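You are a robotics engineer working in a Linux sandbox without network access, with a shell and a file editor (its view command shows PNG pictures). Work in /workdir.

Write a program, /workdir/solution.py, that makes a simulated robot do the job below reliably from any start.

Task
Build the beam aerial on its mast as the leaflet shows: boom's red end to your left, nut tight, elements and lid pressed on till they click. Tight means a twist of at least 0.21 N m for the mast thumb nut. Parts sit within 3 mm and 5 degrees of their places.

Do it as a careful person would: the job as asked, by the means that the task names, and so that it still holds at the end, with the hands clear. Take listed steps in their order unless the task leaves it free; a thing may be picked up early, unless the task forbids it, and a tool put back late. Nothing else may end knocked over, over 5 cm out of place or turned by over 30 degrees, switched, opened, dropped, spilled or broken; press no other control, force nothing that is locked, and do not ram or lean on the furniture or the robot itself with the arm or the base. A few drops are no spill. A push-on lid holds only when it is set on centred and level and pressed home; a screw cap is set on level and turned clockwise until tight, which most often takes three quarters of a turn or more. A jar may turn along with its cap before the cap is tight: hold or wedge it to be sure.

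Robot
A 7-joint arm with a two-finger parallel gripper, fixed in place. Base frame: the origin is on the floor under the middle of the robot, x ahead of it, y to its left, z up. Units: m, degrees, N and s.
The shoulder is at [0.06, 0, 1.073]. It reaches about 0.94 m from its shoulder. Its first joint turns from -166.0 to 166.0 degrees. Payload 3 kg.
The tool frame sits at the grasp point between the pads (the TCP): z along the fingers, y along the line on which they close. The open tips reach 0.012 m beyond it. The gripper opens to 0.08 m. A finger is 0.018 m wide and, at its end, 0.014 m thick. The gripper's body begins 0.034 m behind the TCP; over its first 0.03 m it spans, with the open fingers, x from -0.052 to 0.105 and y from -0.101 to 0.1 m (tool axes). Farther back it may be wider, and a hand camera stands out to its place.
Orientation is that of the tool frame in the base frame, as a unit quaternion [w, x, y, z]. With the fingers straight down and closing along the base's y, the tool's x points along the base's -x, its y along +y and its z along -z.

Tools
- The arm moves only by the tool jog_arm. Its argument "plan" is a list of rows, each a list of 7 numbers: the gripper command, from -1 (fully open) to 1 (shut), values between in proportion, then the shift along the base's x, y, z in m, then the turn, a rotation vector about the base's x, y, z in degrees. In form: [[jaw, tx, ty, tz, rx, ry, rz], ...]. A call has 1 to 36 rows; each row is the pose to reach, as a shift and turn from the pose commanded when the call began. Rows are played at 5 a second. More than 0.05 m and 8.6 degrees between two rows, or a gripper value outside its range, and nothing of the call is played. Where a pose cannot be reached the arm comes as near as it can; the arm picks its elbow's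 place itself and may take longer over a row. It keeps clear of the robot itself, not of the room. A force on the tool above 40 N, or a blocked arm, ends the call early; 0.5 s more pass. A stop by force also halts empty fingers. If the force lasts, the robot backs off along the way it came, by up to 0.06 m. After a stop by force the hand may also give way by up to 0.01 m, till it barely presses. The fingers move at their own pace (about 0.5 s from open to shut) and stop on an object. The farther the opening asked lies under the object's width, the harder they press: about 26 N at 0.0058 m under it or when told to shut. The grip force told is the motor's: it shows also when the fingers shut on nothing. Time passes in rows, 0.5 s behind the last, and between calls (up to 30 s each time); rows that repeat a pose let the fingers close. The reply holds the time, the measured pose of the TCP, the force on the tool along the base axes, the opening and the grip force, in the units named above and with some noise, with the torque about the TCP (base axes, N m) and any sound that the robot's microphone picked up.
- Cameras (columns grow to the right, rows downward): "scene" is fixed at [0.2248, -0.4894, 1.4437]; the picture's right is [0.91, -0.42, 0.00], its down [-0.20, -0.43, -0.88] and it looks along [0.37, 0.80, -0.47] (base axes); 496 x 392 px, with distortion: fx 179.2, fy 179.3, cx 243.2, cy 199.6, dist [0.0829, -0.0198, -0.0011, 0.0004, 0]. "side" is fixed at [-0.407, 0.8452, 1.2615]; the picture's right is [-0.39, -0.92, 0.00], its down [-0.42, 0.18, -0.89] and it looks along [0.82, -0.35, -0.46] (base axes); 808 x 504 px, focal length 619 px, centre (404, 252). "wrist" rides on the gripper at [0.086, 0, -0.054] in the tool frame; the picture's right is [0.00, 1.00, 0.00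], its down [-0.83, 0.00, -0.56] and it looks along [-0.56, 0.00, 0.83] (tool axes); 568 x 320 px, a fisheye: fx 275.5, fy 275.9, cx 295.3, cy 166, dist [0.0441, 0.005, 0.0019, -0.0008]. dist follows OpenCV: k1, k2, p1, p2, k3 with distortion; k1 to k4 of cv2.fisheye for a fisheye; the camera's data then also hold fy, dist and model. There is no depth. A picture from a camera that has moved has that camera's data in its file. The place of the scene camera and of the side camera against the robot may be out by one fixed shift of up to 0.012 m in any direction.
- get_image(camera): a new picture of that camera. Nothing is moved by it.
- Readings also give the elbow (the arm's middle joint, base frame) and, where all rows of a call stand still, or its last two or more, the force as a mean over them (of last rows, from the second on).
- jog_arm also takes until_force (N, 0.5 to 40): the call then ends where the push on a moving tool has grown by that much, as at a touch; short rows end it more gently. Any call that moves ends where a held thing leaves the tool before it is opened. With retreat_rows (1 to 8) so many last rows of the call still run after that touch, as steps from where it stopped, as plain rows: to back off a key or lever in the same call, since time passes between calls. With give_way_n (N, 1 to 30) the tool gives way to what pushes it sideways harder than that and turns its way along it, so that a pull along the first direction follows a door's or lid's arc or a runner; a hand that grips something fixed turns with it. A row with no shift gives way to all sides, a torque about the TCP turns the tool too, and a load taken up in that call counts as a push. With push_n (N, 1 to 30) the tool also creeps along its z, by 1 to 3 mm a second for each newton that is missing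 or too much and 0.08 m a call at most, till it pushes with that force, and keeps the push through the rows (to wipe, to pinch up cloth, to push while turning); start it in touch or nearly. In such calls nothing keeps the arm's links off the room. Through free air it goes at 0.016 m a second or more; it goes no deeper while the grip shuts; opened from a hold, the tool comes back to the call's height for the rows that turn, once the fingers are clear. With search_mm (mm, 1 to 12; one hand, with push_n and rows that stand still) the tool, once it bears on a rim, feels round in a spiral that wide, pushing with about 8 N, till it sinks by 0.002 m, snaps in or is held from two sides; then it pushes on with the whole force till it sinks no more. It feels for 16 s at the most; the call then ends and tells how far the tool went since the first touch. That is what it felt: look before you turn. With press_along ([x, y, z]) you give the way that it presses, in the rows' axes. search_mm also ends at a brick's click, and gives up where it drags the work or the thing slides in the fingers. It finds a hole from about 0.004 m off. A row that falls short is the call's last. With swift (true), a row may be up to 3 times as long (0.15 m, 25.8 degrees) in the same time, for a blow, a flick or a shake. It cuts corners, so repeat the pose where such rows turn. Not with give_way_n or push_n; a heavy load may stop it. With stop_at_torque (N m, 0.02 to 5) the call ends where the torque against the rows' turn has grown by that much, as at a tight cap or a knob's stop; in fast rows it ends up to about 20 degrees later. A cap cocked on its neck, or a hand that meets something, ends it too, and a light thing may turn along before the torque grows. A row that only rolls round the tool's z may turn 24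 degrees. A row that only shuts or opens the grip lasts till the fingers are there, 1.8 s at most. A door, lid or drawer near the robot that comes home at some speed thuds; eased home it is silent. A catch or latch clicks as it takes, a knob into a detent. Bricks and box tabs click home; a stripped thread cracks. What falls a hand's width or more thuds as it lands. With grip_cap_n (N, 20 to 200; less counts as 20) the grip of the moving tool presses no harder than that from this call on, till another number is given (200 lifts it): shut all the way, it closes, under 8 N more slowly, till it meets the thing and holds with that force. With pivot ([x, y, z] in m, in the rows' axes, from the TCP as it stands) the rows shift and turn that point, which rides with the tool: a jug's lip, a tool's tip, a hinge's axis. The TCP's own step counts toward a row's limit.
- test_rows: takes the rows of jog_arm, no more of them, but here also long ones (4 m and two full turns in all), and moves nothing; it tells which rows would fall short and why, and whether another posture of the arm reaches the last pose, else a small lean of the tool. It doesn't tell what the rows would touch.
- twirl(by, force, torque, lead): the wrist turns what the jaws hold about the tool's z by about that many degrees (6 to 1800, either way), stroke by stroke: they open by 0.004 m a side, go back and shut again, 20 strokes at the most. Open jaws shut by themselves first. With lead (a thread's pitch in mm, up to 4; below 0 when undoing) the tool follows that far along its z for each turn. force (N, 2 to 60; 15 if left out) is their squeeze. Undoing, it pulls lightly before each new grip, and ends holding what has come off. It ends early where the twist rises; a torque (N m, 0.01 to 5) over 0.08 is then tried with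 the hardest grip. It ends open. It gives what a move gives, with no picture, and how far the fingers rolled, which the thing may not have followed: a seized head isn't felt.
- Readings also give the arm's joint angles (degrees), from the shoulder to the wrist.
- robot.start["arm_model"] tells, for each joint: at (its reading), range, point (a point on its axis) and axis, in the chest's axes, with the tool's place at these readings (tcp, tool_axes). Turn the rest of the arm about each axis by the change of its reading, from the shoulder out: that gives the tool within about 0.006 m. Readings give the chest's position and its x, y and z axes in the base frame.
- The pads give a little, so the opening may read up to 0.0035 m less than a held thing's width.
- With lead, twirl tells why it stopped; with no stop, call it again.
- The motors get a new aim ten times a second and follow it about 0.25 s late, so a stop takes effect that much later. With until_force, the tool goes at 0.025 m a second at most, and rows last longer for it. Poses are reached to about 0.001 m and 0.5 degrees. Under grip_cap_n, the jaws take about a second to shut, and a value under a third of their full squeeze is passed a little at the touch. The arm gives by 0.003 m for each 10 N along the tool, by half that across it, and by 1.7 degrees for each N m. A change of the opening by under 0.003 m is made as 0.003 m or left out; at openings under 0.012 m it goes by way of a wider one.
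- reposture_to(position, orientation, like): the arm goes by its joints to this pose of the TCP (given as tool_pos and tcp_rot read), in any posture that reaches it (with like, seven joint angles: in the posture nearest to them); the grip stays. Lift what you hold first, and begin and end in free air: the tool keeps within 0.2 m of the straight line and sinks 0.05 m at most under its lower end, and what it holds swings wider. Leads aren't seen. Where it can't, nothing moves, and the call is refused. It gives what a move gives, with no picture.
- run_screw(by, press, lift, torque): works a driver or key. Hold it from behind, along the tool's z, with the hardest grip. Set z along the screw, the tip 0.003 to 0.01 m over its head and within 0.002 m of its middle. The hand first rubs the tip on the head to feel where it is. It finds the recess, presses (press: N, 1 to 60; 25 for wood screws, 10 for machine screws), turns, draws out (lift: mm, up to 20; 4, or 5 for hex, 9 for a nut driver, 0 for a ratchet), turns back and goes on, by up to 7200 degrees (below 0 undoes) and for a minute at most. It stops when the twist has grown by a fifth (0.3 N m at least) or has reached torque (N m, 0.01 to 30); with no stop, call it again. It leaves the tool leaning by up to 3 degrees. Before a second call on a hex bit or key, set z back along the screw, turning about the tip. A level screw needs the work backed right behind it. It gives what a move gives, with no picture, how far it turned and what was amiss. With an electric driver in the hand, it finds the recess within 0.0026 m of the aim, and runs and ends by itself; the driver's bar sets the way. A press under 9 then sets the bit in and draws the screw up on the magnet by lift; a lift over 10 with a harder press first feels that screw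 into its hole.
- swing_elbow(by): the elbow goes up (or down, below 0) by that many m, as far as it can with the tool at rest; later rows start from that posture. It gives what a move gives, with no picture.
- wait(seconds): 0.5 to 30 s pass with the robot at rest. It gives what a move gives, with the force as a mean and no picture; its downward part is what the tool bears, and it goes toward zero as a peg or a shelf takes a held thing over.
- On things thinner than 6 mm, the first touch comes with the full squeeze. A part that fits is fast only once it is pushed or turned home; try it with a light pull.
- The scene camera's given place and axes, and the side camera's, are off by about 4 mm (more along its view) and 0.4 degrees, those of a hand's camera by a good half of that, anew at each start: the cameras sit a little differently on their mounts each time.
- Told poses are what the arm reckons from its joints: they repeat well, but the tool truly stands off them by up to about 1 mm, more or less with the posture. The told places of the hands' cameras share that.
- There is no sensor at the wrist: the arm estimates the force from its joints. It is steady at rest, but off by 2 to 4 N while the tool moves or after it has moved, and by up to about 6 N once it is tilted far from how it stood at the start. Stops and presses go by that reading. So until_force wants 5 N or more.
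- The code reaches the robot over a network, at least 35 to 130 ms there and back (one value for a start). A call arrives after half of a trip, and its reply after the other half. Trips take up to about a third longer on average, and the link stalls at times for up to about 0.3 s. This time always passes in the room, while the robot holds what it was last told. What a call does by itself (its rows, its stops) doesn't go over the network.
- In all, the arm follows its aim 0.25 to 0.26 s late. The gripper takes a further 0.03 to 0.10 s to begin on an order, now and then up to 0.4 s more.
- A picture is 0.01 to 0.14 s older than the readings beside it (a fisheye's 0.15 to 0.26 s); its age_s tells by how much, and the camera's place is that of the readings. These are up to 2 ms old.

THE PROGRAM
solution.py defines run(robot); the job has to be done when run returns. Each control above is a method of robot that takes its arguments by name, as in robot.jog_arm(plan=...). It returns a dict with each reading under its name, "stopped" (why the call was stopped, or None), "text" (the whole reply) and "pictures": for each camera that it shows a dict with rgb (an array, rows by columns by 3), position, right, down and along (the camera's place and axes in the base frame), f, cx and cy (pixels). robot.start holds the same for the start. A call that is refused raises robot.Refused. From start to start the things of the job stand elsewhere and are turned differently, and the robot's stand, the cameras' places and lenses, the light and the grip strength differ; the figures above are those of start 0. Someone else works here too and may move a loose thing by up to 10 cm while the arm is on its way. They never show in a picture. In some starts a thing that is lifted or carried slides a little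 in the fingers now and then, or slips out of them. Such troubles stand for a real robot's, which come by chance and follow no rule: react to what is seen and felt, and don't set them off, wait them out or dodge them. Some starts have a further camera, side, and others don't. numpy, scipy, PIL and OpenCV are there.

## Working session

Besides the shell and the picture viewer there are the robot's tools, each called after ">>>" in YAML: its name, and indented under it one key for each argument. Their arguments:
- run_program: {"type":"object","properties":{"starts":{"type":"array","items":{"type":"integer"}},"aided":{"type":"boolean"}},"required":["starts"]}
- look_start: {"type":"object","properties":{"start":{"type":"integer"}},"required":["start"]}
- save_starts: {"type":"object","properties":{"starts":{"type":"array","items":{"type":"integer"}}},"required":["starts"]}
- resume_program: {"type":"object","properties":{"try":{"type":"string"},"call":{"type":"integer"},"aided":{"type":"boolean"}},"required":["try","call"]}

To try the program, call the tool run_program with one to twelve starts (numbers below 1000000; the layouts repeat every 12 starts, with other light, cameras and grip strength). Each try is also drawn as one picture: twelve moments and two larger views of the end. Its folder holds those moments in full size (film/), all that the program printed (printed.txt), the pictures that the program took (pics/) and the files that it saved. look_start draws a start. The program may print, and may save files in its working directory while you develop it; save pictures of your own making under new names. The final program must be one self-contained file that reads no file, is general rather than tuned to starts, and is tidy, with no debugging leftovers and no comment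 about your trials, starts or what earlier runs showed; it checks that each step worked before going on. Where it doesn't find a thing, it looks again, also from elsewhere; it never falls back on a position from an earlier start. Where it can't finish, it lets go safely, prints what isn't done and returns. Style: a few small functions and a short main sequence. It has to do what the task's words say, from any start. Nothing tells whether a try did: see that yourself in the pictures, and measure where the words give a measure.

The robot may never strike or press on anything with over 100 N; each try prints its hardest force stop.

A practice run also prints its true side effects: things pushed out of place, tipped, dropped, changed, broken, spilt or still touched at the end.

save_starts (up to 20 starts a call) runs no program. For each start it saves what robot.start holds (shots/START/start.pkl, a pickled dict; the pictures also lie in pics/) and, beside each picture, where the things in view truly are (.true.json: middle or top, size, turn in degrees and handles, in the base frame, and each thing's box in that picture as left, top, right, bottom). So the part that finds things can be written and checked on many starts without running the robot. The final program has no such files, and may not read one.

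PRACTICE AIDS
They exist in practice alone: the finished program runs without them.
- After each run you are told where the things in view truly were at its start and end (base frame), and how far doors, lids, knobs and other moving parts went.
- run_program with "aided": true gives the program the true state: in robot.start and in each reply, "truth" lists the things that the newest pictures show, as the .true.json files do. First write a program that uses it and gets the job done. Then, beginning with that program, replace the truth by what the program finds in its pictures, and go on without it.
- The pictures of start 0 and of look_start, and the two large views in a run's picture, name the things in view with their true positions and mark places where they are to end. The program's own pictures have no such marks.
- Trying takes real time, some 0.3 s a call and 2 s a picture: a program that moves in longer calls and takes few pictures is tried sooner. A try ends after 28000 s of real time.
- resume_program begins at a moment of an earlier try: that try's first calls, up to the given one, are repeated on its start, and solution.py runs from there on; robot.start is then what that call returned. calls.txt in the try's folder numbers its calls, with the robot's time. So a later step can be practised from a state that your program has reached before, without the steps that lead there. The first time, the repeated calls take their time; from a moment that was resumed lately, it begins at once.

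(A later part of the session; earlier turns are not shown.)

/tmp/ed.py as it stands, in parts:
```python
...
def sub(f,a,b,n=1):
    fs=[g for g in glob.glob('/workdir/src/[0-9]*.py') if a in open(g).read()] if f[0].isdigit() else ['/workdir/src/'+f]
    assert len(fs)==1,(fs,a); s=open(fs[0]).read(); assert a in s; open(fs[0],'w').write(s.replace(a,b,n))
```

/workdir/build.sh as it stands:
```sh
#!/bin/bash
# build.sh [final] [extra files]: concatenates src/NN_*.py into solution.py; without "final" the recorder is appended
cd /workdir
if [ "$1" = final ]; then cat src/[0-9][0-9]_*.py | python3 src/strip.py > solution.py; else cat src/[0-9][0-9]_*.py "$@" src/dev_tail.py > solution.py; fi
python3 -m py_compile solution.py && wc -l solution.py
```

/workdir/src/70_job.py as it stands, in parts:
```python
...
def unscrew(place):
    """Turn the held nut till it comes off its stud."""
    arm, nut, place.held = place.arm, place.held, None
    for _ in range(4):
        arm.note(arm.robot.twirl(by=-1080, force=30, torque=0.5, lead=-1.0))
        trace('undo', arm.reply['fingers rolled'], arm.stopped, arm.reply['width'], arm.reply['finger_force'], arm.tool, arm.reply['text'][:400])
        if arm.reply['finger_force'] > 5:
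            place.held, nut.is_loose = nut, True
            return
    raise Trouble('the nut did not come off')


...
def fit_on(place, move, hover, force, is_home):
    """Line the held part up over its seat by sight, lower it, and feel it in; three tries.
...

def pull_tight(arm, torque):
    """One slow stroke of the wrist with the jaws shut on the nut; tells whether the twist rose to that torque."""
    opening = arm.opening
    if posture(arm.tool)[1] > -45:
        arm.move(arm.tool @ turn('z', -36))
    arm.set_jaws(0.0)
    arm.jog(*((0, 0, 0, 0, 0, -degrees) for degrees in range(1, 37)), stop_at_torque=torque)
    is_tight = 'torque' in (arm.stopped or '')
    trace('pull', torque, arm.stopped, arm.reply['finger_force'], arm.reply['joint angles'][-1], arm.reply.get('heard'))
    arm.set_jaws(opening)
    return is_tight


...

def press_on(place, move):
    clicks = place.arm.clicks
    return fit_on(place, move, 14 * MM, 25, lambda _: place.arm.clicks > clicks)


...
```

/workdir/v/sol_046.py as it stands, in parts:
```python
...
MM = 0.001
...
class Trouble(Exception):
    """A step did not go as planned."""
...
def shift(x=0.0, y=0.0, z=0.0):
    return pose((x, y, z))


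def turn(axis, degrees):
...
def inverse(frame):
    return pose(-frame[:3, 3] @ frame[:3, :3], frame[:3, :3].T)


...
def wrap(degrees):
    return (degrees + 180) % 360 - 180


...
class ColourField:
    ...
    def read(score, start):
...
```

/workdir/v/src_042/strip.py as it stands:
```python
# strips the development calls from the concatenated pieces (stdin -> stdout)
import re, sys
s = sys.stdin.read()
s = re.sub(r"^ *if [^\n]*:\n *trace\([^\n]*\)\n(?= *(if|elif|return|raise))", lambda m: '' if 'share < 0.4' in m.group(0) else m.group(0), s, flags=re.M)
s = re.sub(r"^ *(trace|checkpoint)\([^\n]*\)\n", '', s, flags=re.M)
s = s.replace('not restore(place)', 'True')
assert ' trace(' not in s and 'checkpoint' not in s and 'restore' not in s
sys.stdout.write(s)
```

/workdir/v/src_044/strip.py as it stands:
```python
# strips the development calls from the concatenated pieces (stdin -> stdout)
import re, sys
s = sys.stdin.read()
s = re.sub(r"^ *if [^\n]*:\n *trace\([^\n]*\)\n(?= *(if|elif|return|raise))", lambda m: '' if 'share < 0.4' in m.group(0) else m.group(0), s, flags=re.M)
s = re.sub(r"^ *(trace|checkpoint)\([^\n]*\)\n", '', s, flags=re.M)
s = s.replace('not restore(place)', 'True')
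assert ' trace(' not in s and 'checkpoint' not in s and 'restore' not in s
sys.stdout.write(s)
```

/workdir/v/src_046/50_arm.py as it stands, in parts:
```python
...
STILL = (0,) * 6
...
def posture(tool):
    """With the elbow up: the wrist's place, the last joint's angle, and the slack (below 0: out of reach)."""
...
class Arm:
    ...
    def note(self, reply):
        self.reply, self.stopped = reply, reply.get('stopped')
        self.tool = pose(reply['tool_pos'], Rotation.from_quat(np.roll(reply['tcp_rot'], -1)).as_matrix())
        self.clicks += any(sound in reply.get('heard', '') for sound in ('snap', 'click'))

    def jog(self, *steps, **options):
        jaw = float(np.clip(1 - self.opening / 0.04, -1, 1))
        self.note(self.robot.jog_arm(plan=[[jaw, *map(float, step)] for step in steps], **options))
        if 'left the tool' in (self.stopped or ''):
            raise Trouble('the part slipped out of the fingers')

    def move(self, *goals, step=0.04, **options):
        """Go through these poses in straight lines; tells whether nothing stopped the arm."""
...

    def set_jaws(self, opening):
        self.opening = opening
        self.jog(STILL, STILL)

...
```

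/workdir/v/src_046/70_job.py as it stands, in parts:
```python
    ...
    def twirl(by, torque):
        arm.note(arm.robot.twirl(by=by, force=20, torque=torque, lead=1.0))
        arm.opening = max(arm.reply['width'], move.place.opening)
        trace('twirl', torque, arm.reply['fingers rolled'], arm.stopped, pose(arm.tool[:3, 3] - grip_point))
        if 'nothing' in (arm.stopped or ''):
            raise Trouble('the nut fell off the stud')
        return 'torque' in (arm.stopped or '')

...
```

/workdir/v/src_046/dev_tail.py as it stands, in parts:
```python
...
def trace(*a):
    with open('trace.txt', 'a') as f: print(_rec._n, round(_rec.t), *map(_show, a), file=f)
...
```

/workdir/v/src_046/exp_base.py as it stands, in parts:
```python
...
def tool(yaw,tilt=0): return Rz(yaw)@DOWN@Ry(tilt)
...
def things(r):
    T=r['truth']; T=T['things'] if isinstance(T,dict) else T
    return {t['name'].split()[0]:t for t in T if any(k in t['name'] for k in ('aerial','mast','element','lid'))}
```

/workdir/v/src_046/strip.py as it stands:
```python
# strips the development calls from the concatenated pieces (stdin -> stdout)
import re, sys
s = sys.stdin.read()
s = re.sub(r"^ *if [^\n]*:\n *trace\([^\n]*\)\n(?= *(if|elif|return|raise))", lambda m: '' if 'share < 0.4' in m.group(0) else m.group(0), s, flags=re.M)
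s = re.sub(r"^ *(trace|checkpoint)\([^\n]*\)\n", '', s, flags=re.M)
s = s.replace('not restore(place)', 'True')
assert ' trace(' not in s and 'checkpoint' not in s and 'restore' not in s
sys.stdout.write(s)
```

```bash
cd /workdir; cat > /tmp/e50.py <<'EOF'
s=open('src/70_job.py').read()
a=s.index('def pull_tight'); b=s.index('def press_on')
new='''def wrench(arm, **options):
    """One clockwise stroke with the jaws shut on the nut; tells whether its twist stopped the wrist."""
    opening = arm.opening
    if posture(arm.tool)[1] > -45:
        arm.move(arm.tool @ turn('z', -60))
    arm.set_jaws(0.0, grip_cap_n=32)
    arm.move(arm.tool @ turn('z', 60), **options)
    is_stopped = 'torque' in (arm.stopped or '')
    trace('wrench', options, arm.stopped, arm.reply['finger_force'], arm.reply['joint angles'][-1], arm.reply.get('heard'))
    arm.set_jaws(opening, grip_cap_n=200)
    return is_stopped


def pull_tight(arm):
    """The torque reading wavers: turn till the pads slip, with a grip that spares the thread, and only then test."""
    wrench(arm)
    wrench(arm)
    return wrench(arm, stop_at_torque=0.25)


def mount_nut(place, move):
    """Set the nut on the stud's thread, run it down and pull it tight."""
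    arm = place.arm
    seat = fit_on(place, move, 15 * MM, 10, lambda height: 1 * MM < height < 9 * MM)
    grip_height, place.held = (seat @ inverse(place.load))[2, 3], None
    for _ in range(16):
        arm.note(arm.robot.twirl(by=540, force=20, torque=0.12, lead=1.0))
        arm.opening, why = max(arm.reply['width'], move.place.opening), arm.stopped or ''
        trace('twirl', arm.reply['fingers rolled'], arm.stopped)
        if 'nothing' in why:
            raise Trouble('the nut fell off the stud')
        arm.move(shift(z=grip_height + 4 * MM - arm.tool[2, 3]) @ arm.tool, step=0.003)
        if 'torque' in why and pull_tight(arm):
            print('The nut is tight.')
            return seat
    raise Trouble('the nut did not come tight')


'''
open('src/70_job.py','w').write(s[:a]+new+s[b:])
exec(open('/tmp/ed.py').read())
sub('50_arm.py','''    def set_jaws(self, opening):
        self.opening = opening
        self.jog(STILL, STILL)''','''    def set_jaws(self, opening, **options):
        self.opening = opening
        self.jog(STILL, STILL, **options)''')
EOF
python3 /tmp/e50.py
cat > src/x_nut.py <<'EOF'

class _Done(BaseException): pass
def _yaw(arm):
    T = arm.robot.get_image(camera='wrist')['truth']; T = T['things'] if isinstance(T, dict) else T
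    return [t['yaw'] for t in T if 'nut' in t['name']][0]
_wrench = wrench
def wrench(arm, **k):
    a = _yaw(arm); ok = _wrench(arm, **k); b = _yaw(arm)
    print('wrench', ok, 'gain', round(wrap(a - b)))
    if ok:
        print('again', [_wrench(arm, stop_at_torque=t) for t in (0.25, 0.25, 0.3, 0.35, 0.4, 0.5)])
        o = arm.opening; arm.set_jaws(0.0); print('grip after', arm.reply['finger_force']); arm.set_jaws(o)
        free = []
        for t in (0.15, 0.2, 0.25, 0.25):
            arm.move(arm.tool @ turn('z', -60)); arm.set_jaws(o); free.append(not arm.move(arm.tool @ turn('z', 60), stop_at_torque=t))
        print('open jaws', free)
        raise _Done
    return ok
_run0 = run
def run(robot):
    try: _run0(robot)
    except _Done: pass
EOF
./build.sh src/x_nut.py
```

```text
1630 solution.py
```

>>> run_program:
  starts: [43,47,68,40,56,50,28,200012]
  aided: true

```text
start 43: the program ran to its end; ended at 452 s after 168 calls; force stops 0; side effects: none; picture: runs/050_start43/film.png
truly, at the start (base frame, m): aerial boom middle [0.408, 0.377, 0.747], turned 3.0 degrees; mast thumb nut middle [0.691, 0.569, 0.747], turned 174.0 degrees; white reflector element middle [0.521, 0.582, 0.753], turned 4.0 degrees; black dipole element middle [0.317, 0.48, 0.757], turned 5.0 degrees; red director element middle [0.666, 0.457, 0.75], turned -166.0 degrees; orange director element middle [0.187, 0.565, 0.75], turned 25.0 degrees; yellow director element middle [0.446, 0.532, 0.75], turned -7.0 degrees; green director element middle [0.248, 0.504, 0.753], turned -2.0 degrees; blue director element middle [0.576, 0.61, 0.753], turned -9.0 degrees; purple director element middle [0.385, 0.496, 0.753], turned -4.0 degrees; dipole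 lid middle [0.274, 0.75, 0.746], turned -39.0 degrees
truly, at the end (base frame, m): aerial boom middle [0.417, 0.635, 0.807], turned 0.0 degrees; mast thumb nut middle [0.42, 0.635, 0.822], turned 122.0 degrees; white reflector element middle [0.521, 0.582, 0.753], turned 4.0 degrees; black dipole element middle [0.317, 0.48, 0.757], turned 5.0 degrees; red director element middle [0.666, 0.457, 0.75], turned -166.0 degrees; orange director element middle [0.187, 0.565, 0.75], turned 25.0 degrees; yellow director element middle [0.446, 0.532, 0.75], turned -7.0 degrees; green director element middle [0.248, 0.504, 0.753], turned -2.0 degrees; blue director element middle [0.49, 0.48, 0.753], turned -180.0 degrees; purple director element middle [0.385, 0.496, 0.753], turned -4.0 degrees; dipole lid middle [0.274, 0.75, 0.746], turned -39.0 degrees; beam aerial leaflet middle [0.551, 0.823, 0.873], turned -2.0 degrees; blue test plug middle [0.086, 0.578, 0.746], turned 0.0 degrees; alcohol bottle middle [0.8, 0.59, 0.789], turned 10.0 degrees; blue test plug middle [0.034, 0.578, 0.746], turned 0.0 degrees; flux jar middle [0.8, 0.505, 0.764], turned 10.0 degrees
wrench False gain 24
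wrench False gain 1
wrench True gain 0
again [True, True, True, True, True, False]
grip after 22.9
open jaws [False, False, False, False]

start 47: the program ran to its end; ended at 410 s after 127 calls; force stops 0; side effects: none; picture: runs/050_start47/film.png
truly, at the start (base frame, m): aerial boom middle [0.3, 0.393, 0.747], turned -45.0 degrees; mast thumb nut middle [0.691, 0.368, 0.747], turned 30.0 degrees; white reflector element middle [0.459, 0.372, 0.753], turned -49.0 degrees; black dipole element middle [0.363, 0.53, 0.757], turned -55.0 degrees; red director element middle [0.547, 0.278, 0.753], turned -67.0 degrees; orange director element middle [0.222, 0.62, 0.75], turned 100.0 degrees; yellow director element middle [0.417, 0.393, 0.753], turned -44.0 degrees; green director element middle [0.293, 0.552, 0.75], turned 140.0 degrees; blue director element middle [0.512, 0.335, 0.75], turned -56.0 degrees; purple director element middle [0.446, 0.515, 0.753], turned -40.0 degrees; dipole lid middle [0.356, 0.62, 0.746], turned -158.0 degrees; swab tube middle [0.615, 0.12, 0.783], turned -35.0 degrees; flux jar middle [0.675, 0.18, 0.764], turned -35.0 degrees
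truly, at the end (base frame, m): aerial boom middle [0.496, 0.543, 0.807], turned -45.0 degrees; mast thumb nut middle [0.499, 0.541, 0.822], turned 104.0 degrees; white reflector element middle [0.459, 0.372, 0.753], turned -49.0 degrees; black dipole element middle [0.363, 0.53, 0.757], turned -55.0 degrees; red director element middle [0.547, 0.278, 0.753], turned -67.0 degrees; orange director element middle [0.222, 0.62, 0.75], turned 100.0 degrees; yellow director element middle [0.417, 0.393, 0.753], turned -44.0 degrees; green director element middle [0.293, 0.552, 0.75], turned 140.0 degrees; blue director element middle [0.512, 0.335, 0.75], turned -56.0 degrees; purple director element middle [0.446, 0.515, 0.753], turned -40.0 degrees; dipole lid middle [0.356, 0.62, 0.746], turned -158.0 degrees; beam aerial leaflet middle [0.6, 0.676, 0.873], turned -28.0 degrees; blue test plug middle [0.222, 0.737, 0.746], turned -45.0 degrees; alcohol bottle middle [0.735, 0.24, 0.789], turned -35.0 degrees; blue test plug middle [0.186, 0.774, 0.746], turned -45.0 degrees; flux jar middle [0.675, 0.18, 0.764], turned -35.0 degrees
wrench False gain 25
wrench False gain 1
wrench True gain 0
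again [True, True, True, True, True, False]
grip after 22.6
open jaws [True, False, False, False]

start 68: the program ran to its end; ended at 483 s after 174 calls; force stops 0; side effects: none; picture: runs/050_start68/film.png
truly, at the start (base frame, m): aerial boom middle [0.476, 0.292, 0.747], turned -89.0 degrees; mast thumb nut middle [0.767, 0.025, 0.747], turned 46.0 degrees; white reflector element middle [0.63, 0.15, 0.75], turned 83.0 degrees; black dipole element middle [0.619, 0.319, 0.757], turned -93.0 degrees; red director element middle [0.508, -0.006, 0.75], turned 161.0 degrees; orange director element middle [0.665, 0.459, 0.75], turned -46.0 degrees; yellow director element middle [0.555, 0.242, 0.753], turned -99.0 degrees; green director element middle [0.554, 0.397, 0.753], turned -95.0 degrees; blue director element middle [0.642, 0.072, 0.75], turned 85.0 degrees; purple director element middle [0.666, 0.257, 0.75], turned 104.0 degrees; dipole lid middle [0.808, 0.46, 0.746], turned 110.0 degrees; swab tube middle [0.52, -0.15, 0.783], turned -80.0 degrees; flux jar middle [0.605, -0.15, 0.764], turned -80.0 degrees; alcohol bottle middle [0.69, -0.15, 0.789], turned -80.0 degrees
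truly, at the end (base frame, m): aerial boom middle [0.735, 0.233, 0.807], turned -90.0 degrees; mast thumb nut middle [0.735, 0.23, 0.822], turned 66.0 degrees; white reflector element middle [0.63, 0.15, 0.75], turned 83.0 degrees; black dipole element middle [0.619, 0.319, 0.757], turned -93.0 degrees; red director element middle [0.508, -0.006, 0.75], turned 161.0 degrees; orange director element middle [0.665, 0.459, 0.75], turned -46.0 degrees; yellow director element middle [0.555, 0.242, 0.753], turned -99.0 degrees; green director element middle [0.554, 0.397, 0.753], turned -95.0 degrees; blue director element middle [0.642, 0.072, 0.75], turned 85.0 degrees; purple director element middle [0.666, 0.257, 0.75], turned 104.0 degrees; dipole lid middle [0.84, 0.507, 0.746], turned 112.0 degrees; beam aerial leaflet middle [0.927, 0.189, 0.873], turned -92.0 degrees; blue test plug middle [0.678, 0.564, 0.746], turned -90.0 degrees; alcohol bottle middle [0.69, -0.15, 0.789], turned -80.0 degrees; blue test plug middle [0.678, 0.616, 0.746], turned -90.0 degrees; flux jar middle [0.605, -0.15, 0.764], turned -80.0 degrees
the lid part is not where it was; looking again
wrench False gain 23
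wrench False gain 2
wrench True gain 0
again [True, True, True, True, False, False]
grip after 23.0
open jaws [False, False, False, False]

start 40: the program ran to its end; ended at 466 s after 163 calls; force stops 0; side effects: none; picture: runs/050_start40/film.png
truly, at the start (base frame, m): aerial boom middle [0.197, 0.5, 0.747], turned -44.0 degrees; mast thumb nut middle [0.568, 0.599, 0.747], turned 85.0 degrees; white reflector element middle [0.504, 0.482, 0.75], turned 24.0 degrees; black dipole element middle [0.309, 0.611, 0.757], turned 129.0 degrees; red director element middle [0.522, 0.323, 0.75], turned 78.0 degrees; orange director element middle [0.146, 0.675, 0.75], turned 119.0 degrees; yellow director element middle [0.388, 0.514, 0.753], turned -38.0 degrees; green director element middle [0.234, 0.635, 0.753], turned -57.0 degrees; blue director element middle [0.397, 0.43, 0.753], turned -43.0 degrees; purple director element middle [0.302, 0.512, 0.753], turned -28.0 degrees; dipole lid middle [0.414, 0.777, 0.746], turned -106.0 degrees
truly, at the end (base frame, m): aerial boom middle [0.426, 0.614, 0.807], turned -45.0 degrees; mast thumb nut middle [0.428, 0.612, 0.822], turned -62.0 degrees; white reflector element middle [0.569, 0.419, 0.753], turned 136.0 degrees; black dipole element middle [0.309, 0.611, 0.757], turned 129.0 degrees; red director element middle [0.522, 0.323, 0.75], turned 78.0 degrees; orange director element middle [0.146, 0.675, 0.75], turned 119.0 degrees; yellow director element middle [0.388, 0.514, 0.753], turned -38.0 degrees; green director element middle [0.234, 0.635, 0.753], turned -57.0 degrees; blue director element middle [0.397, 0.43, 0.753], turned -43.0 degrees; purple director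 element middle [0.302, 0.512, 0.753], turned -28.0 degrees; dipole lid middle [0.474, 0.406, 0.746], turned 166.0 degrees; beam aerial leaflet middle [0.568, 0.848, 0.873], turned -42.0 degrees; blue test plug middle [0.152, 0.808, 0.746], turned -45.0 degrees; alcohol bottle middle [0.665, 0.311, 0.789], turned -35.0 degrees; blue test plug middle [0.115, 0.845, 0.746], turned -45.0 degrees; flux jar middle [0.605, 0.251, 0.764], turned -35.0 degrees
wrench False gain 23
wrench False gain 0
wrench True gain 0
again [False, True, True, True, False, False]
grip after 44.1
open jaws [True, False, False, False]

start 56: the program ran to its end; ended at 462 s after 165 calls; force stops 0; side effects: none; picture: runs/050_start56/film.png
truly, at the start (base frame, m): aerial boom middle [0.476, 0.293, 0.747], turned -89.0 degrees; mast thumb nut middle [0.767, 0.025, 0.747], turned 46.0 degrees; white reflector element middle [0.63, 0.15, 0.75], turned 83.0 degrees; black dipole element middle [0.619, 0.319, 0.757], turned -93.0 degrees; red director element middle [0.508, -0.006, 0.75], turned 161.0 degrees; orange director element middle [0.665, 0.459, 0.75], turned -46.0 degrees; yellow director element middle [0.555, 0.242, 0.753], turned -99.0 degrees; green director element middle [0.554, 0.397, 0.753], turned -95.0 degrees; blue director element middle [0.642, 0.072, 0.75], turned 85.0 degrees; purple director element middle [0.666, 0.257, 0.75], turned 104.0 degrees; dipole lid middle [0.808, 0.46, 0.746], turned 110.0 degrees
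truly, at the end (base frame, m): aerial boom middle [0.735, 0.233, 0.807], turned -90.0 degrees; mast thumb nut middle [0.735, 0.23, 0.822], turned -167.0 degrees; white reflector element middle [0.63, 0.15, 0.75], turned 83.0 degrees; black dipole element middle [0.619, 0.319, 0.757], turned -93.0 degrees; red director element middle [0.508, -0.006, 0.75], turned 161.0 degrees; orange director element middle [0.671, 0.388, 0.75], turned -55.0 degrees; yellow director element middle [0.555, 0.242, 0.753], turned -99.0 degrees; green director element middle [0.554, 0.397, 0.753], turned -95.0 degrees; blue director element middle [0.642, 0.072, 0.75], turned 85.0 degrees; purple director element middle [0.666, 0.257, 0.75], turned 104.0 degrees; dipole lid middle [0.589, 0.019, 0.746], turned -120.0 degrees; beam aerial leaflet middle [0.927, 0.19, 0.873], turned -92.0 degrees; blue test plug middle [0.678, 0.564, 0.746], turned -90.0 degrees; alcohol bottle middle [0.69, -0.15, 0.789], turned -80.0 degrees; blue test plug middle [0.678, 0.616, 0.746], turned -90.0 degrees; flux jar middle [0.605, -0.15, 0.764], turned -80.0 degrees
wrench False gain 27
wrench False gain 0
wrench True gain 0
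again [True, True, True, True, False, False]
grip after 42.0
open jaws [False, False, False, False]

start 50: the program ran to its end; ended at 467 s after 178 calls; force stops 0; side effects: none; picture: runs/050_start50/film.png
truly, at the start (base frame, m): aerial boom middle [0.211, 0.464, 0.747], turned -43.0 degrees; mast thumb nut middle [0.589, 0.503, 0.747], turned -138.0 degrees; white reflector element middle [0.343, 0.484, 0.753], turned -49.0 degrees; black dipole element middle [0.244, 0.607, 0.757], turned -42.0 degrees; red director element middle [0.461, 0.324, 0.75], turned 53.0 degrees; orange director element middle [0.088, 0.728, 0.75], turned 13.0 degrees; yellow director element middle [0.363, 0.586, 0.753], turned -52.0 degrees; green director element middle [0.248, 0.735, 0.75], turned -13.0 degrees; blue director element middle [0.471, 0.437, 0.75], turned -148.0 degrees; purple director element middle [0.268, 0.56, 0.753], turned -52.0 degrees; dipole lid middle [0.154, 0.778, 0.746], turned -152.0 degrees; blue test lead middle [0.013, 0.777, 0.743]
truly, at the end (base frame, m): aerial boom middle [0.39, 0.649, 0.807], turned -45.0 degrees; mast thumb nut middle [0.392, 0.647, 0.822], turned 2.0 degrees; white reflector element middle [0.343, 0.484, 0.753], turned -49.0 degrees; black dipole element middle [0.244, 0.607, 0.757], turned -42.0 degrees; red director element middle [0.461, 0.324, 0.75], turned 53.0 degrees; orange director element middle [0.088, 0.728, 0.75], turned 13.0 degrees; yellow director element middle [0.363, 0.586, 0.753], turned -52.0 degrees; green director element middle [0.179, 0.661, 0.75], turned 164.0 degrees; blue director element middle [0.471, 0.437, 0.75], turned -148.0 degrees; purple director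 element middle [0.268, 0.56, 0.753], turned -52.0 degrees; dipole lid middle [0.154, 0.778, 0.746], turned -152.0 degrees; beam aerial leaflet middle [0.492, 0.791, 0.873], turned -29.0 degrees; blue test plug middle [0.116, 0.843, 0.746], turned -45.0 degrees; alcohol bottle middle [0.629, 0.346, 0.789], turned -35.0 degrees; blue test plug middle [0.08, 0.88, 0.746], turned -45.0 degrees; flux jar middle [0.569, 0.286, 0.764], turned -35.0 degrees
the nut part is not where it was; looking again
wrench False gain 22
wrench False gain 1
wrench True gain 0
again [True, True, True, True, False, False]
grip after 28.0
open jaws [False, False, False, False]

start 28: the program ran to its end; ended at 504 s after 175 calls; force stops 0; side effects: none; picture: runs/050_start28/film.png
truly, at the start (base frame, m): aerial boom middle [0.197, 0.5, 0.747], turned -44.0 degrees; mast thumb nut middle [0.568, 0.599, 0.747], turned 85.0 degrees; white reflector element middle [0.504, 0.482, 0.75], turned 24.0 degrees; black dipole element middle [0.309, 0.611, 0.757], turned 129.0 degrees; red director element middle [0.522, 0.323, 0.75], turned 78.0 degrees; orange director element middle [0.146, 0.675, 0.75], turned 119.0 degrees; yellow director element middle [0.388, 0.514, 0.753], turned -38.0 degrees; green director element middle [0.234, 0.635, 0.753], turned -57.0 degrees; blue director element middle [0.397, 0.43, 0.753], turned -43.0 degrees; purple director element middle [0.302, 0.512, 0.753], turned -28.0 degrees; dipole lid middle [0.414, 0.777, 0.746], turned -106.0 degrees; swab tube middle [0.544, 0.191, 0.783], turned -35.0 degrees; flux jar middle [0.605, 0.251, 0.764], turned -35.0 degrees; alcohol bottle middle [0.665, 0.311, 0.789], turned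 -35.0 degrees
truly, at the end (base frame, m): aerial boom middle [0.425, 0.614, 0.807], turned -45.0 degrees; mast thumb nut middle [0.428, 0.612, 0.822], turned -75.0 degrees; white reflector element middle [0.41, 0.279, 0.753], turned 105.0 degrees; black dipole element middle [0.309, 0.611, 0.757], turned 129.0 degrees; red director element middle [0.522, 0.323, 0.75], turned 78.0 degrees; orange director element middle [0.146, 0.675, 0.75], turned 119.0 degrees; yellow director element middle [0.388, 0.514, 0.753], turned -38.0 degrees; green director element middle [0.234, 0.635, 0.753], turned -57.0 degrees; blue director element middle [0.397, 0.43, 0.753], turned -43.0 degrees; purple director element middle [0.302, 0.512, 0.753], turned -28.0 degrees; dipole lid middle [0.353, 0.845, 0.746], turned -79.0 degrees; beam aerial leaflet middle [0.568, 0.848, 0.873], turned -42.0 degrees; blue test plug middle [0.152, 0.808, 0.746], turned -45.0 degrees; alcohol bottle middle [0.665, 0.311, 0.789], turned -35.0 degrees; blue test plug middle [0.115, 0.845, 0.746], turned -45.0 degrees; flux jar middle [0.605, 0.251, 0.764], turned -35.0 degrees
the lid part is not where it was; looking again
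wrench False gain 20
wrench False gain 1
wrench True gain 0
again [True, True, True, True, False, False]
grip after 39.0
open jaws [False, False, False, False]

start 200012: the program ran to its end; ended at 441 s after 166 calls; force stops 0; side effects: none; picture: runs/050_start200012/film.png
truly, at the start (base frame, m): aerial boom middle [0.476, 0.293, 0.747], turned -89.0 degrees; mast thumb nut middle [0.767, 0.025, 0.747], turned 46.0 degrees; white reflector element middle [0.63, 0.15, 0.75], turned 83.0 degrees; black dipole element middle [0.619, 0.319, 0.757], turned -93.0 degrees; red director element middle [0.508, -0.006, 0.75], turned 161.0 degrees; orange director element middle [0.665, 0.459, 0.75], turned -46.0 degrees; yellow director element middle [0.555, 0.242, 0.753], turned -99.0 degrees; green director element middle [0.554, 0.397, 0.753], turned -95.0 degrees; blue director element middle [0.642, 0.072, 0.75], turned 85.0 degrees; purple director element middle [0.666, 0.257, 0.75], turned 104.0 degrees; dipole lid middle [0.808, 0.46, 0.746], turned 110.0 degrees
truly, at the end (base frame, m): aerial boom middle [0.735, 0.234, 0.807], turned -90.0 degrees; mast thumb nut middle [0.735, 0.23, 0.822], turned 52.0 degrees; white reflector element middle [0.63, 0.15, 0.75], turned 83.0 degrees; black dipole element middle [0.619, 0.319, 0.757], turned -93.0 degrees; red director element middle [0.508, -0.006, 0.75], turned 161.0 degrees; orange director element middle [0.665, 0.459, 0.75], turned -46.0 degrees; yellow director element middle [0.555, 0.242, 0.753], turned -99.0 degrees; green director element middle [0.554, 0.397, 0.753], turned -95.0 degrees; blue director element middle [0.642, 0.072, 0.75], turned 85.0 degrees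; purple director element middle [0.666, 0.257, 0.75], turned 104.0 degrees; dipole lid middle [0.545, 0.111, 0.746], turned -120.0 degrees; beam aerial leaflet middle [0.927, 0.19, 0.873], turned -92.0 degrees; blue test plug middle [0.678, 0.564, 0.746], turned -90.0 degrees; alcohol bottle middle [0.69, -0.15, 0.789], turned -80.0 degrees; blue test plug middle [0.678, 0.616, 0.746], turned -90.0 degrees; flux jar middle [0.605, -0.15, 0.764], turned -80.0 degrees
wrench False gain 26
wrench False gain 0
wrench True gain 0
again [True, True, True, False, True, True]
grip after 29.1
open jaws [False, False, False, True]
```

```bash
cd /workdir; cat src/x_down.py; cat > /tmp/e51.py <<'EOF'
exec(open('/tmp/ed.py').read())
sub('70_job.py','grip_cap_n=32','grip_cap_n=36')
sub('70_job.py','''    arm, nut, place.held = place.arm, place.held, None
    for _ in range(4):
''','''    arm, nut, place.held = place.arm, place.held, None
    arm.jog(*((0, 0, 0, 0, 0, degrees) for degrees in range(7, 50, 7)))
    for _ in range(4):
''')
sub('70_job.py','"""Turn the held nut till it comes off its stud."""','"""Loosen the held nut with a stroke of the wrist, and turn it till it comes off its stud."""')
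EOF
python3 /tmp/e51.py
cat > src/x_undo.py <<'EOF'

class _Done(BaseException): pass
_carry = carry_out
def carry_out(place, move):
    _carry(place, move)
    nut = place.things['nut']
    if move.thing is nut and move.mounts:
        _carry(place, nut.way_back)
        print('taken off', nut.is_loose)
        raise _Done
_run0 = run
def run(robot):
    try: _run0(robot)
    except _Done: pass
EOF
./build.sh src/x_undo.py
```

```text
_take = take
def take(place, move):
    place.things['boom'].tries += [np.eye(4)] * 2 * (not place.things['boom'].tries)
    if not place.things['white'].is_loose:
        raise KeyboardInterrupt
    _take(place, move)
_build = build
def build(place):
    try: _build(place)
    except KeyboardInterrupt: pass
1623 solution.py
```

>>> run_program:
  starts: [43,47,40,50]
  aided: true

```text
start 43: the program ran to its end; ended at 574 s after 149 calls; force stops 0; side effects: none; picture: runs/051_start43/film.png
truly, at the start (base frame, m): aerial boom middle [0.408, 0.377, 0.747], turned 3.0 degrees; mast thumb nut middle [0.691, 0.569, 0.747], turned 174.0 degrees; white reflector element middle [0.521, 0.582, 0.753], turned 4.0 degrees; black dipole element middle [0.317, 0.48, 0.757], turned 5.0 degrees; red director element middle [0.666, 0.457, 0.75], turned -166.0 degrees; orange director element middle [0.187, 0.565, 0.75], turned 25.0 degrees; yellow director element middle [0.446, 0.532, 0.75], turned -7.0 degrees; green director element middle [0.248, 0.504, 0.753], turned -2.0 degrees; blue director element middle [0.576, 0.61, 0.753], turned -9.0 degrees; purple director element middle [0.385, 0.496, 0.753], turned -4.0 degrees; dipole lid middle [0.274, 0.75, 0.746], turned -39.0 degrees
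truly, at the end (base frame, m): aerial boom middle [0.417, 0.635, 0.807], turned 0.0 degrees; mast thumb nut middle [0.55, 0.45, 0.747], turned -46.0 degrees; white reflector element middle [0.521, 0.582, 0.753], turned 4.0 degrees; black dipole element middle [0.317, 0.48, 0.757], turned 5.0 degrees; red director element middle [0.666, 0.457, 0.75], turned -166.0 degrees; orange director element middle [0.187, 0.565, 0.75], turned 25.0 degrees; yellow director element middle [0.446, 0.532, 0.75], turned -7.0 degrees; green director element middle [0.248, 0.504, 0.753], turned -2.0 degrees; blue director element middle [0.46, 0.435, 0.753], turned 90.0 degrees; purple director element middle [0.385, 0.496, 0.753], turned -4.0 degrees; dipole lid middle [0.274, 0.75, 0.746], turned -39.0 degrees; swab tube middle [0.8, 0.42, 0.783], turned 10.0 degrees; flux jar middle [0.8, 0.505, 0.764], turned 10.0 degrees; alcohol bottle middle [0.8, 0.59, 0.789], turned 10.0 degrees; beam aerial leaflet middle [0.551, 0.823, 0.873], turned -2.0 degrees
The nut is tight.
taken off True

start 47: the program ran to its end; ended at 557 s after 114 calls; force stops 0; side effects: none; picture: runs/051_start47/film.png
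truly, at the start (base frame, m): aerial boom middle [0.3, 0.393, 0.747], turned -45.0 degrees; mast thumb nut middle [0.691, 0.368, 0.747], turned 30.0 degrees; white reflector element middle [0.459, 0.372, 0.753], turned -49.0 degrees; black dipole element middle [0.363, 0.53, 0.757], turned -55.0 degrees; red director element middle [0.547, 0.278, 0.753], turned -67.0 degrees; orange director element middle [0.222, 0.62, 0.75], turned 100.0 degrees; yellow director element middle [0.417, 0.393, 0.753], turned -44.0 degrees; green director element middle [0.293, 0.552, 0.75], turned 140.0 degrees; blue director element middle [0.512, 0.335, 0.75], turned -56.0 degrees; purple director element middle [0.446, 0.515, 0.753], turned -40.0 degrees; dipole lid middle [0.356, 0.62, 0.746], turned -158.0 degrees; swab tube middle [0.615, 0.12, 0.783], turned -35.0 degrees; flux jar middle [0.675, 0.18, 0.764], turned -35.0 degrees
truly, at the end (base frame, m): aerial boom middle [0.496, 0.543, 0.807], turned -45.0 degrees; mast thumb nut middle [0.691, 0.367, 0.747], turned 1.0 degrees; white reflector element middle [0.459, 0.372, 0.753], turned -49.0 degrees; black dipole element middle [0.363, 0.53, 0.757], turned -55.0 degrees; red director element middle [0.547, 0.278, 0.753], turned -67.0 degrees; orange director element middle [0.222, 0.62, 0.75], turned 100.0 degrees; yellow director element middle [0.417, 0.393, 0.753], turned -44.0 degrees; green director element middle [0.293, 0.552, 0.75], turned 140.0 degrees; blue director element middle [0.512, 0.335, 0.75], turned -56.0 degrees; purple director element middle [0.446, 0.515, 0.753], turned -40.0 degrees; dipole lid middle [0.356, 0.62, 0.746], turned -158.0 degrees; alcohol bottle middle [0.735, 0.24, 0.789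], turned -35.0 degrees; flux jar middle [0.675, 0.18, 0.764], turned -35.0 degrees; swab tube middle [0.615, 0.12, 0.783], turned -35.0 degrees; beam aerial leaflet middle [0.6, 0.676, 0.873], turned -28.0 degrees; yellow cloth middle [0.925, 0.005, 0.757], its own corners [[0.858, 0.1, 0.741], [0.884, 0.024, 0.741], [0.997, 0.02, 0.741], [0.821, -0.036, 0.742]], 28% lying open
The nut is tight.
taken off True

start 40: the program ran to its end; ended at 616 s after 150 calls; force stops 0; side effects: none; picture: runs/051_start40/film.png
truly, at the start (base frame, m): aerial boom middle [0.197, 0.5, 0.747], turned -44.0 degrees; mast thumb nut middle [0.568, 0.599, 0.747], turned 85.0 degrees; white reflector element middle [0.504, 0.482, 0.75], turned 24.0 degrees; black dipole element middle [0.309, 0.611, 0.757], turned 129.0 degrees; red director element middle [0.522, 0.323, 0.75], turned 78.0 degrees; orange director element middle [0.146, 0.675, 0.75], turned 119.0 degrees; yellow director element middle [0.388, 0.514, 0.753], turned -38.0 degrees; green director element middle [0.234, 0.635, 0.753], turned -57.0 degrees; blue director element middle [0.397, 0.43, 0.753], turned -43.0 degrees; purple director element middle [0.302, 0.512, 0.753], turned -28.0 degrees; dipole lid middle [0.414, 0.777, 0.746], turned -106.0 degrees
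truly, at the end (base frame, m): aerial boom middle [0.426, 0.614, 0.807], turned -45.0 degrees; mast thumb nut middle [0.57, 0.599, 0.747], turned 32.0 degrees; white reflector element middle [0.413, 0.278, 0.753], turned 107.0 degrees; black dipole element middle [0.309, 0.611, 0.757], turned 129.0 degrees; red director element middle [0.522, 0.323, 0.75], turned 78.0 degrees; orange director element middle [0.146, 0.675, 0.75], turned 119.0 degrees; yellow director element middle [0.388, 0.514, 0.753], turned -38.0 degrees; green director element middle [0.234, 0.635, 0.753], turned -57.0 degrees; blue director element middle [0.447, 0.465, 0.753], turned -51.0 degrees; purple director element middle [0.302, 0.512, 0.753], turned -28.0 degrees; dipole lid middle [0.473, 0.406, 0.746], turned 166.0 degrees; beam aerial leaflet middle [0.568, 0.848, 0.873], turned -42.0 degrees; alcohol bottle middle [0.665, 0.311, 0.789], turned -35.0 degrees; flux jar middle [0.605, 0.251, 0.764], turned -35.0 degrees; swab tube middle [0.544, 0.191, 0.783], turned -35.0 degrees
The nut is tight.
taken off True

start 50: the program ran to its end; ended at 563 s after 133 calls; force stops 0; side effects: none; picture: runs/051_start50/film.png
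truly, at the start (base frame, m): aerial boom middle [0.211, 0.464, 0.747], turned -43.0 degrees; mast thumb nut middle [0.589, 0.503, 0.747], turned -138.0 degrees; white reflector element middle [0.343, 0.484, 0.753], turned -49.0 degrees; black dipole element middle [0.244, 0.607, 0.757], turned -42.0 degrees; red director element middle [0.461, 0.324, 0.75], turned 53.0 degrees; orange director element middle [0.088, 0.728, 0.75], turned 13.0 degrees; yellow director element middle [0.363, 0.586, 0.753], turned -52.0 degrees; green director element middle [0.248, 0.735, 0.75], turned -13.0 degrees; blue director element middle [0.471, 0.437, 0.75], turned -148.0 degrees; purple director element middle [0.268, 0.56, 0.753], turned -52.0 degrees; dipole lid middle [0.154, 0.778, 0.746], turned -152.0 degrees; blue test lead middle [0.013, 0.777, 0.743]
truly, at the end (base frame, m): aerial boom middle [0.39, 0.649, 0.807], turned -45.0 degrees; mast thumb nut middle [0.588, 0.502, 0.747], turned 159.0 degrees; white reflector element middle [0.343, 0.484, 0.753], turned -49.0 degrees; black dipole element middle [0.244, 0.607, 0.757], turned -42.0 degrees; red director element middle [0.461, 0.324, 0.75], turned 53.0 degrees; orange director element middle [0.088, 0.728, 0.75], turned 13.0 degrees; yellow director element middle [0.363, 0.586, 0.753], turned -52.0 degrees; green director element middle [0.181, 0.662, 0.75], turned 164.0 degrees; blue director element middle [0.471, 0.437, 0.75], turned -148.0 degrees; purple director element middle [0.268, 0.56, 0.753], turned -52.0 degrees; dipole lid middle [0.154, 0.778, 0.746], turned -152.0 degrees; alcohol bottle middle [0.629, 0.346, 0.789], turned -35.0 degrees; flux jar middle [0.569, 0.286, 0.764], turned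 -35.0 degrees; swab tube middle [0.509, 0.226, 0.783], turned -35.0 degrees; beam aerial leaflet middle [0.492, 0.791, 0.873], turned -29.0 degrees
The nut is tight.
taken off True
```

```bash
cd /workdir; ./build.sh final; cp -r src v/src_052; cp solution.py v/sol_052.py; diff v/sol_046.py solution.py; awk 'length>120' solution.py | wc -l; grep -n "trace(\|checkpoint\|restore\|open(\|pickle\|truth" solution.py
```

```text
1554 solution.py
806c806
<     def set_jaws(self, opening):
---
>     def set_jaws(self, opening, **options):
808c808
<         self.jog(STILL, STILL)
---
>         self.jog(STILL, STILL, **options)
1307c1307
<     """Turn the held nut till it comes off its stud."""
---
>     """Loosen the held nut with a stroke of the wrist, and turn it till it comes off its stud."""
1308a1309
>     arm.jog(*((0, 0, 0, 0, 0, degrees) for degrees in range(7, 50, 7)))
1453a1455,1473
> def wrench(arm, **options):
>     """One clockwise stroke with the jaws shut on the nut; tells whether its twist stopped the wrist."""
>     opening = arm.opening
>     if posture(arm.tool)[1] > -45:
>         arm.move(arm.tool @ turn('z', -60))
>     arm.set_jaws(0.0, grip_cap_n=36)
>     arm.move(arm.tool @ turn('z', 60), **options)
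>     is_stopped = 'torque' in (arm.stopped or '')
>     arm.set_jaws(opening, grip_cap_n=200)
>     return is_stopped
> 
> 
> def pull_tight(arm):
>     """The torque reading wavers: turn till the pads slip, with a grip that spares the thread, and only then test."""
>     wrench(arm)
>     wrench(arm)
>     return wrench(arm, stop_at_torque=0.25)
> 
> 
1455c1475
<     """Set the nut on the stud's thread, run it down, and pull it tight: as hard as the pads bear, 0.22 N m at least."""
---
>     """Set the nut on the stud's thread, run it down and pull it tight."""
1458,1466c1478
<     grip_point, place.held = (seat @ inverse(place.load))[:3, 3], None
< 
<     def twirl(by, torque):
<         arm.note(arm.robot.twirl(by=by, force=20, torque=torque, lead=1.0))
<         arm.opening = max(arm.reply['width'], move.place.opening)
<         if 'nothing' in (arm.stopped or ''):
<             raise Trouble('the nut fell off the stud')
<         return 'torque' in (arm.stopped or '')
< 
---
>     grip_height, place.held = (seat @ inverse(place.load))[2, 3], None
1468,1473c1480,1487
<         is_down = twirl(540, 0.12)
<         arm.move(shift(z=grip_point[2] + 4 * MM - arm.tool[2, 3]) @ arm.tool, step=0.003)
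<         for torque in (0.3, 0.26, 0.22) if is_down else ():
<             if twirl(60, torque):
<                 print(f'The nut is tight at {torque} N m.')
<                 return seat
---
>         arm.note(arm.robot.twirl(by=540, force=20, torque=0.12, lead=1.0))
>         arm.opening, why = max(arm.reply['width'], move.place.opening), arm.stopped or ''
>         if 'nothing' in why:
>             raise Trouble('the nut fell off the stud')
>         arm.move(shift(z=grip_height + 4 * MM - arm.tool[2, 3]) @ arm.tool, step=0.003)
>         if 'torque' in why and pull_tight(arm):
>             print('The nut is tight.')
>             return seat
0
76:    cosine = (np.trace(a[:3, :3].T @ b[:3, :3]) - 1) / 2
```

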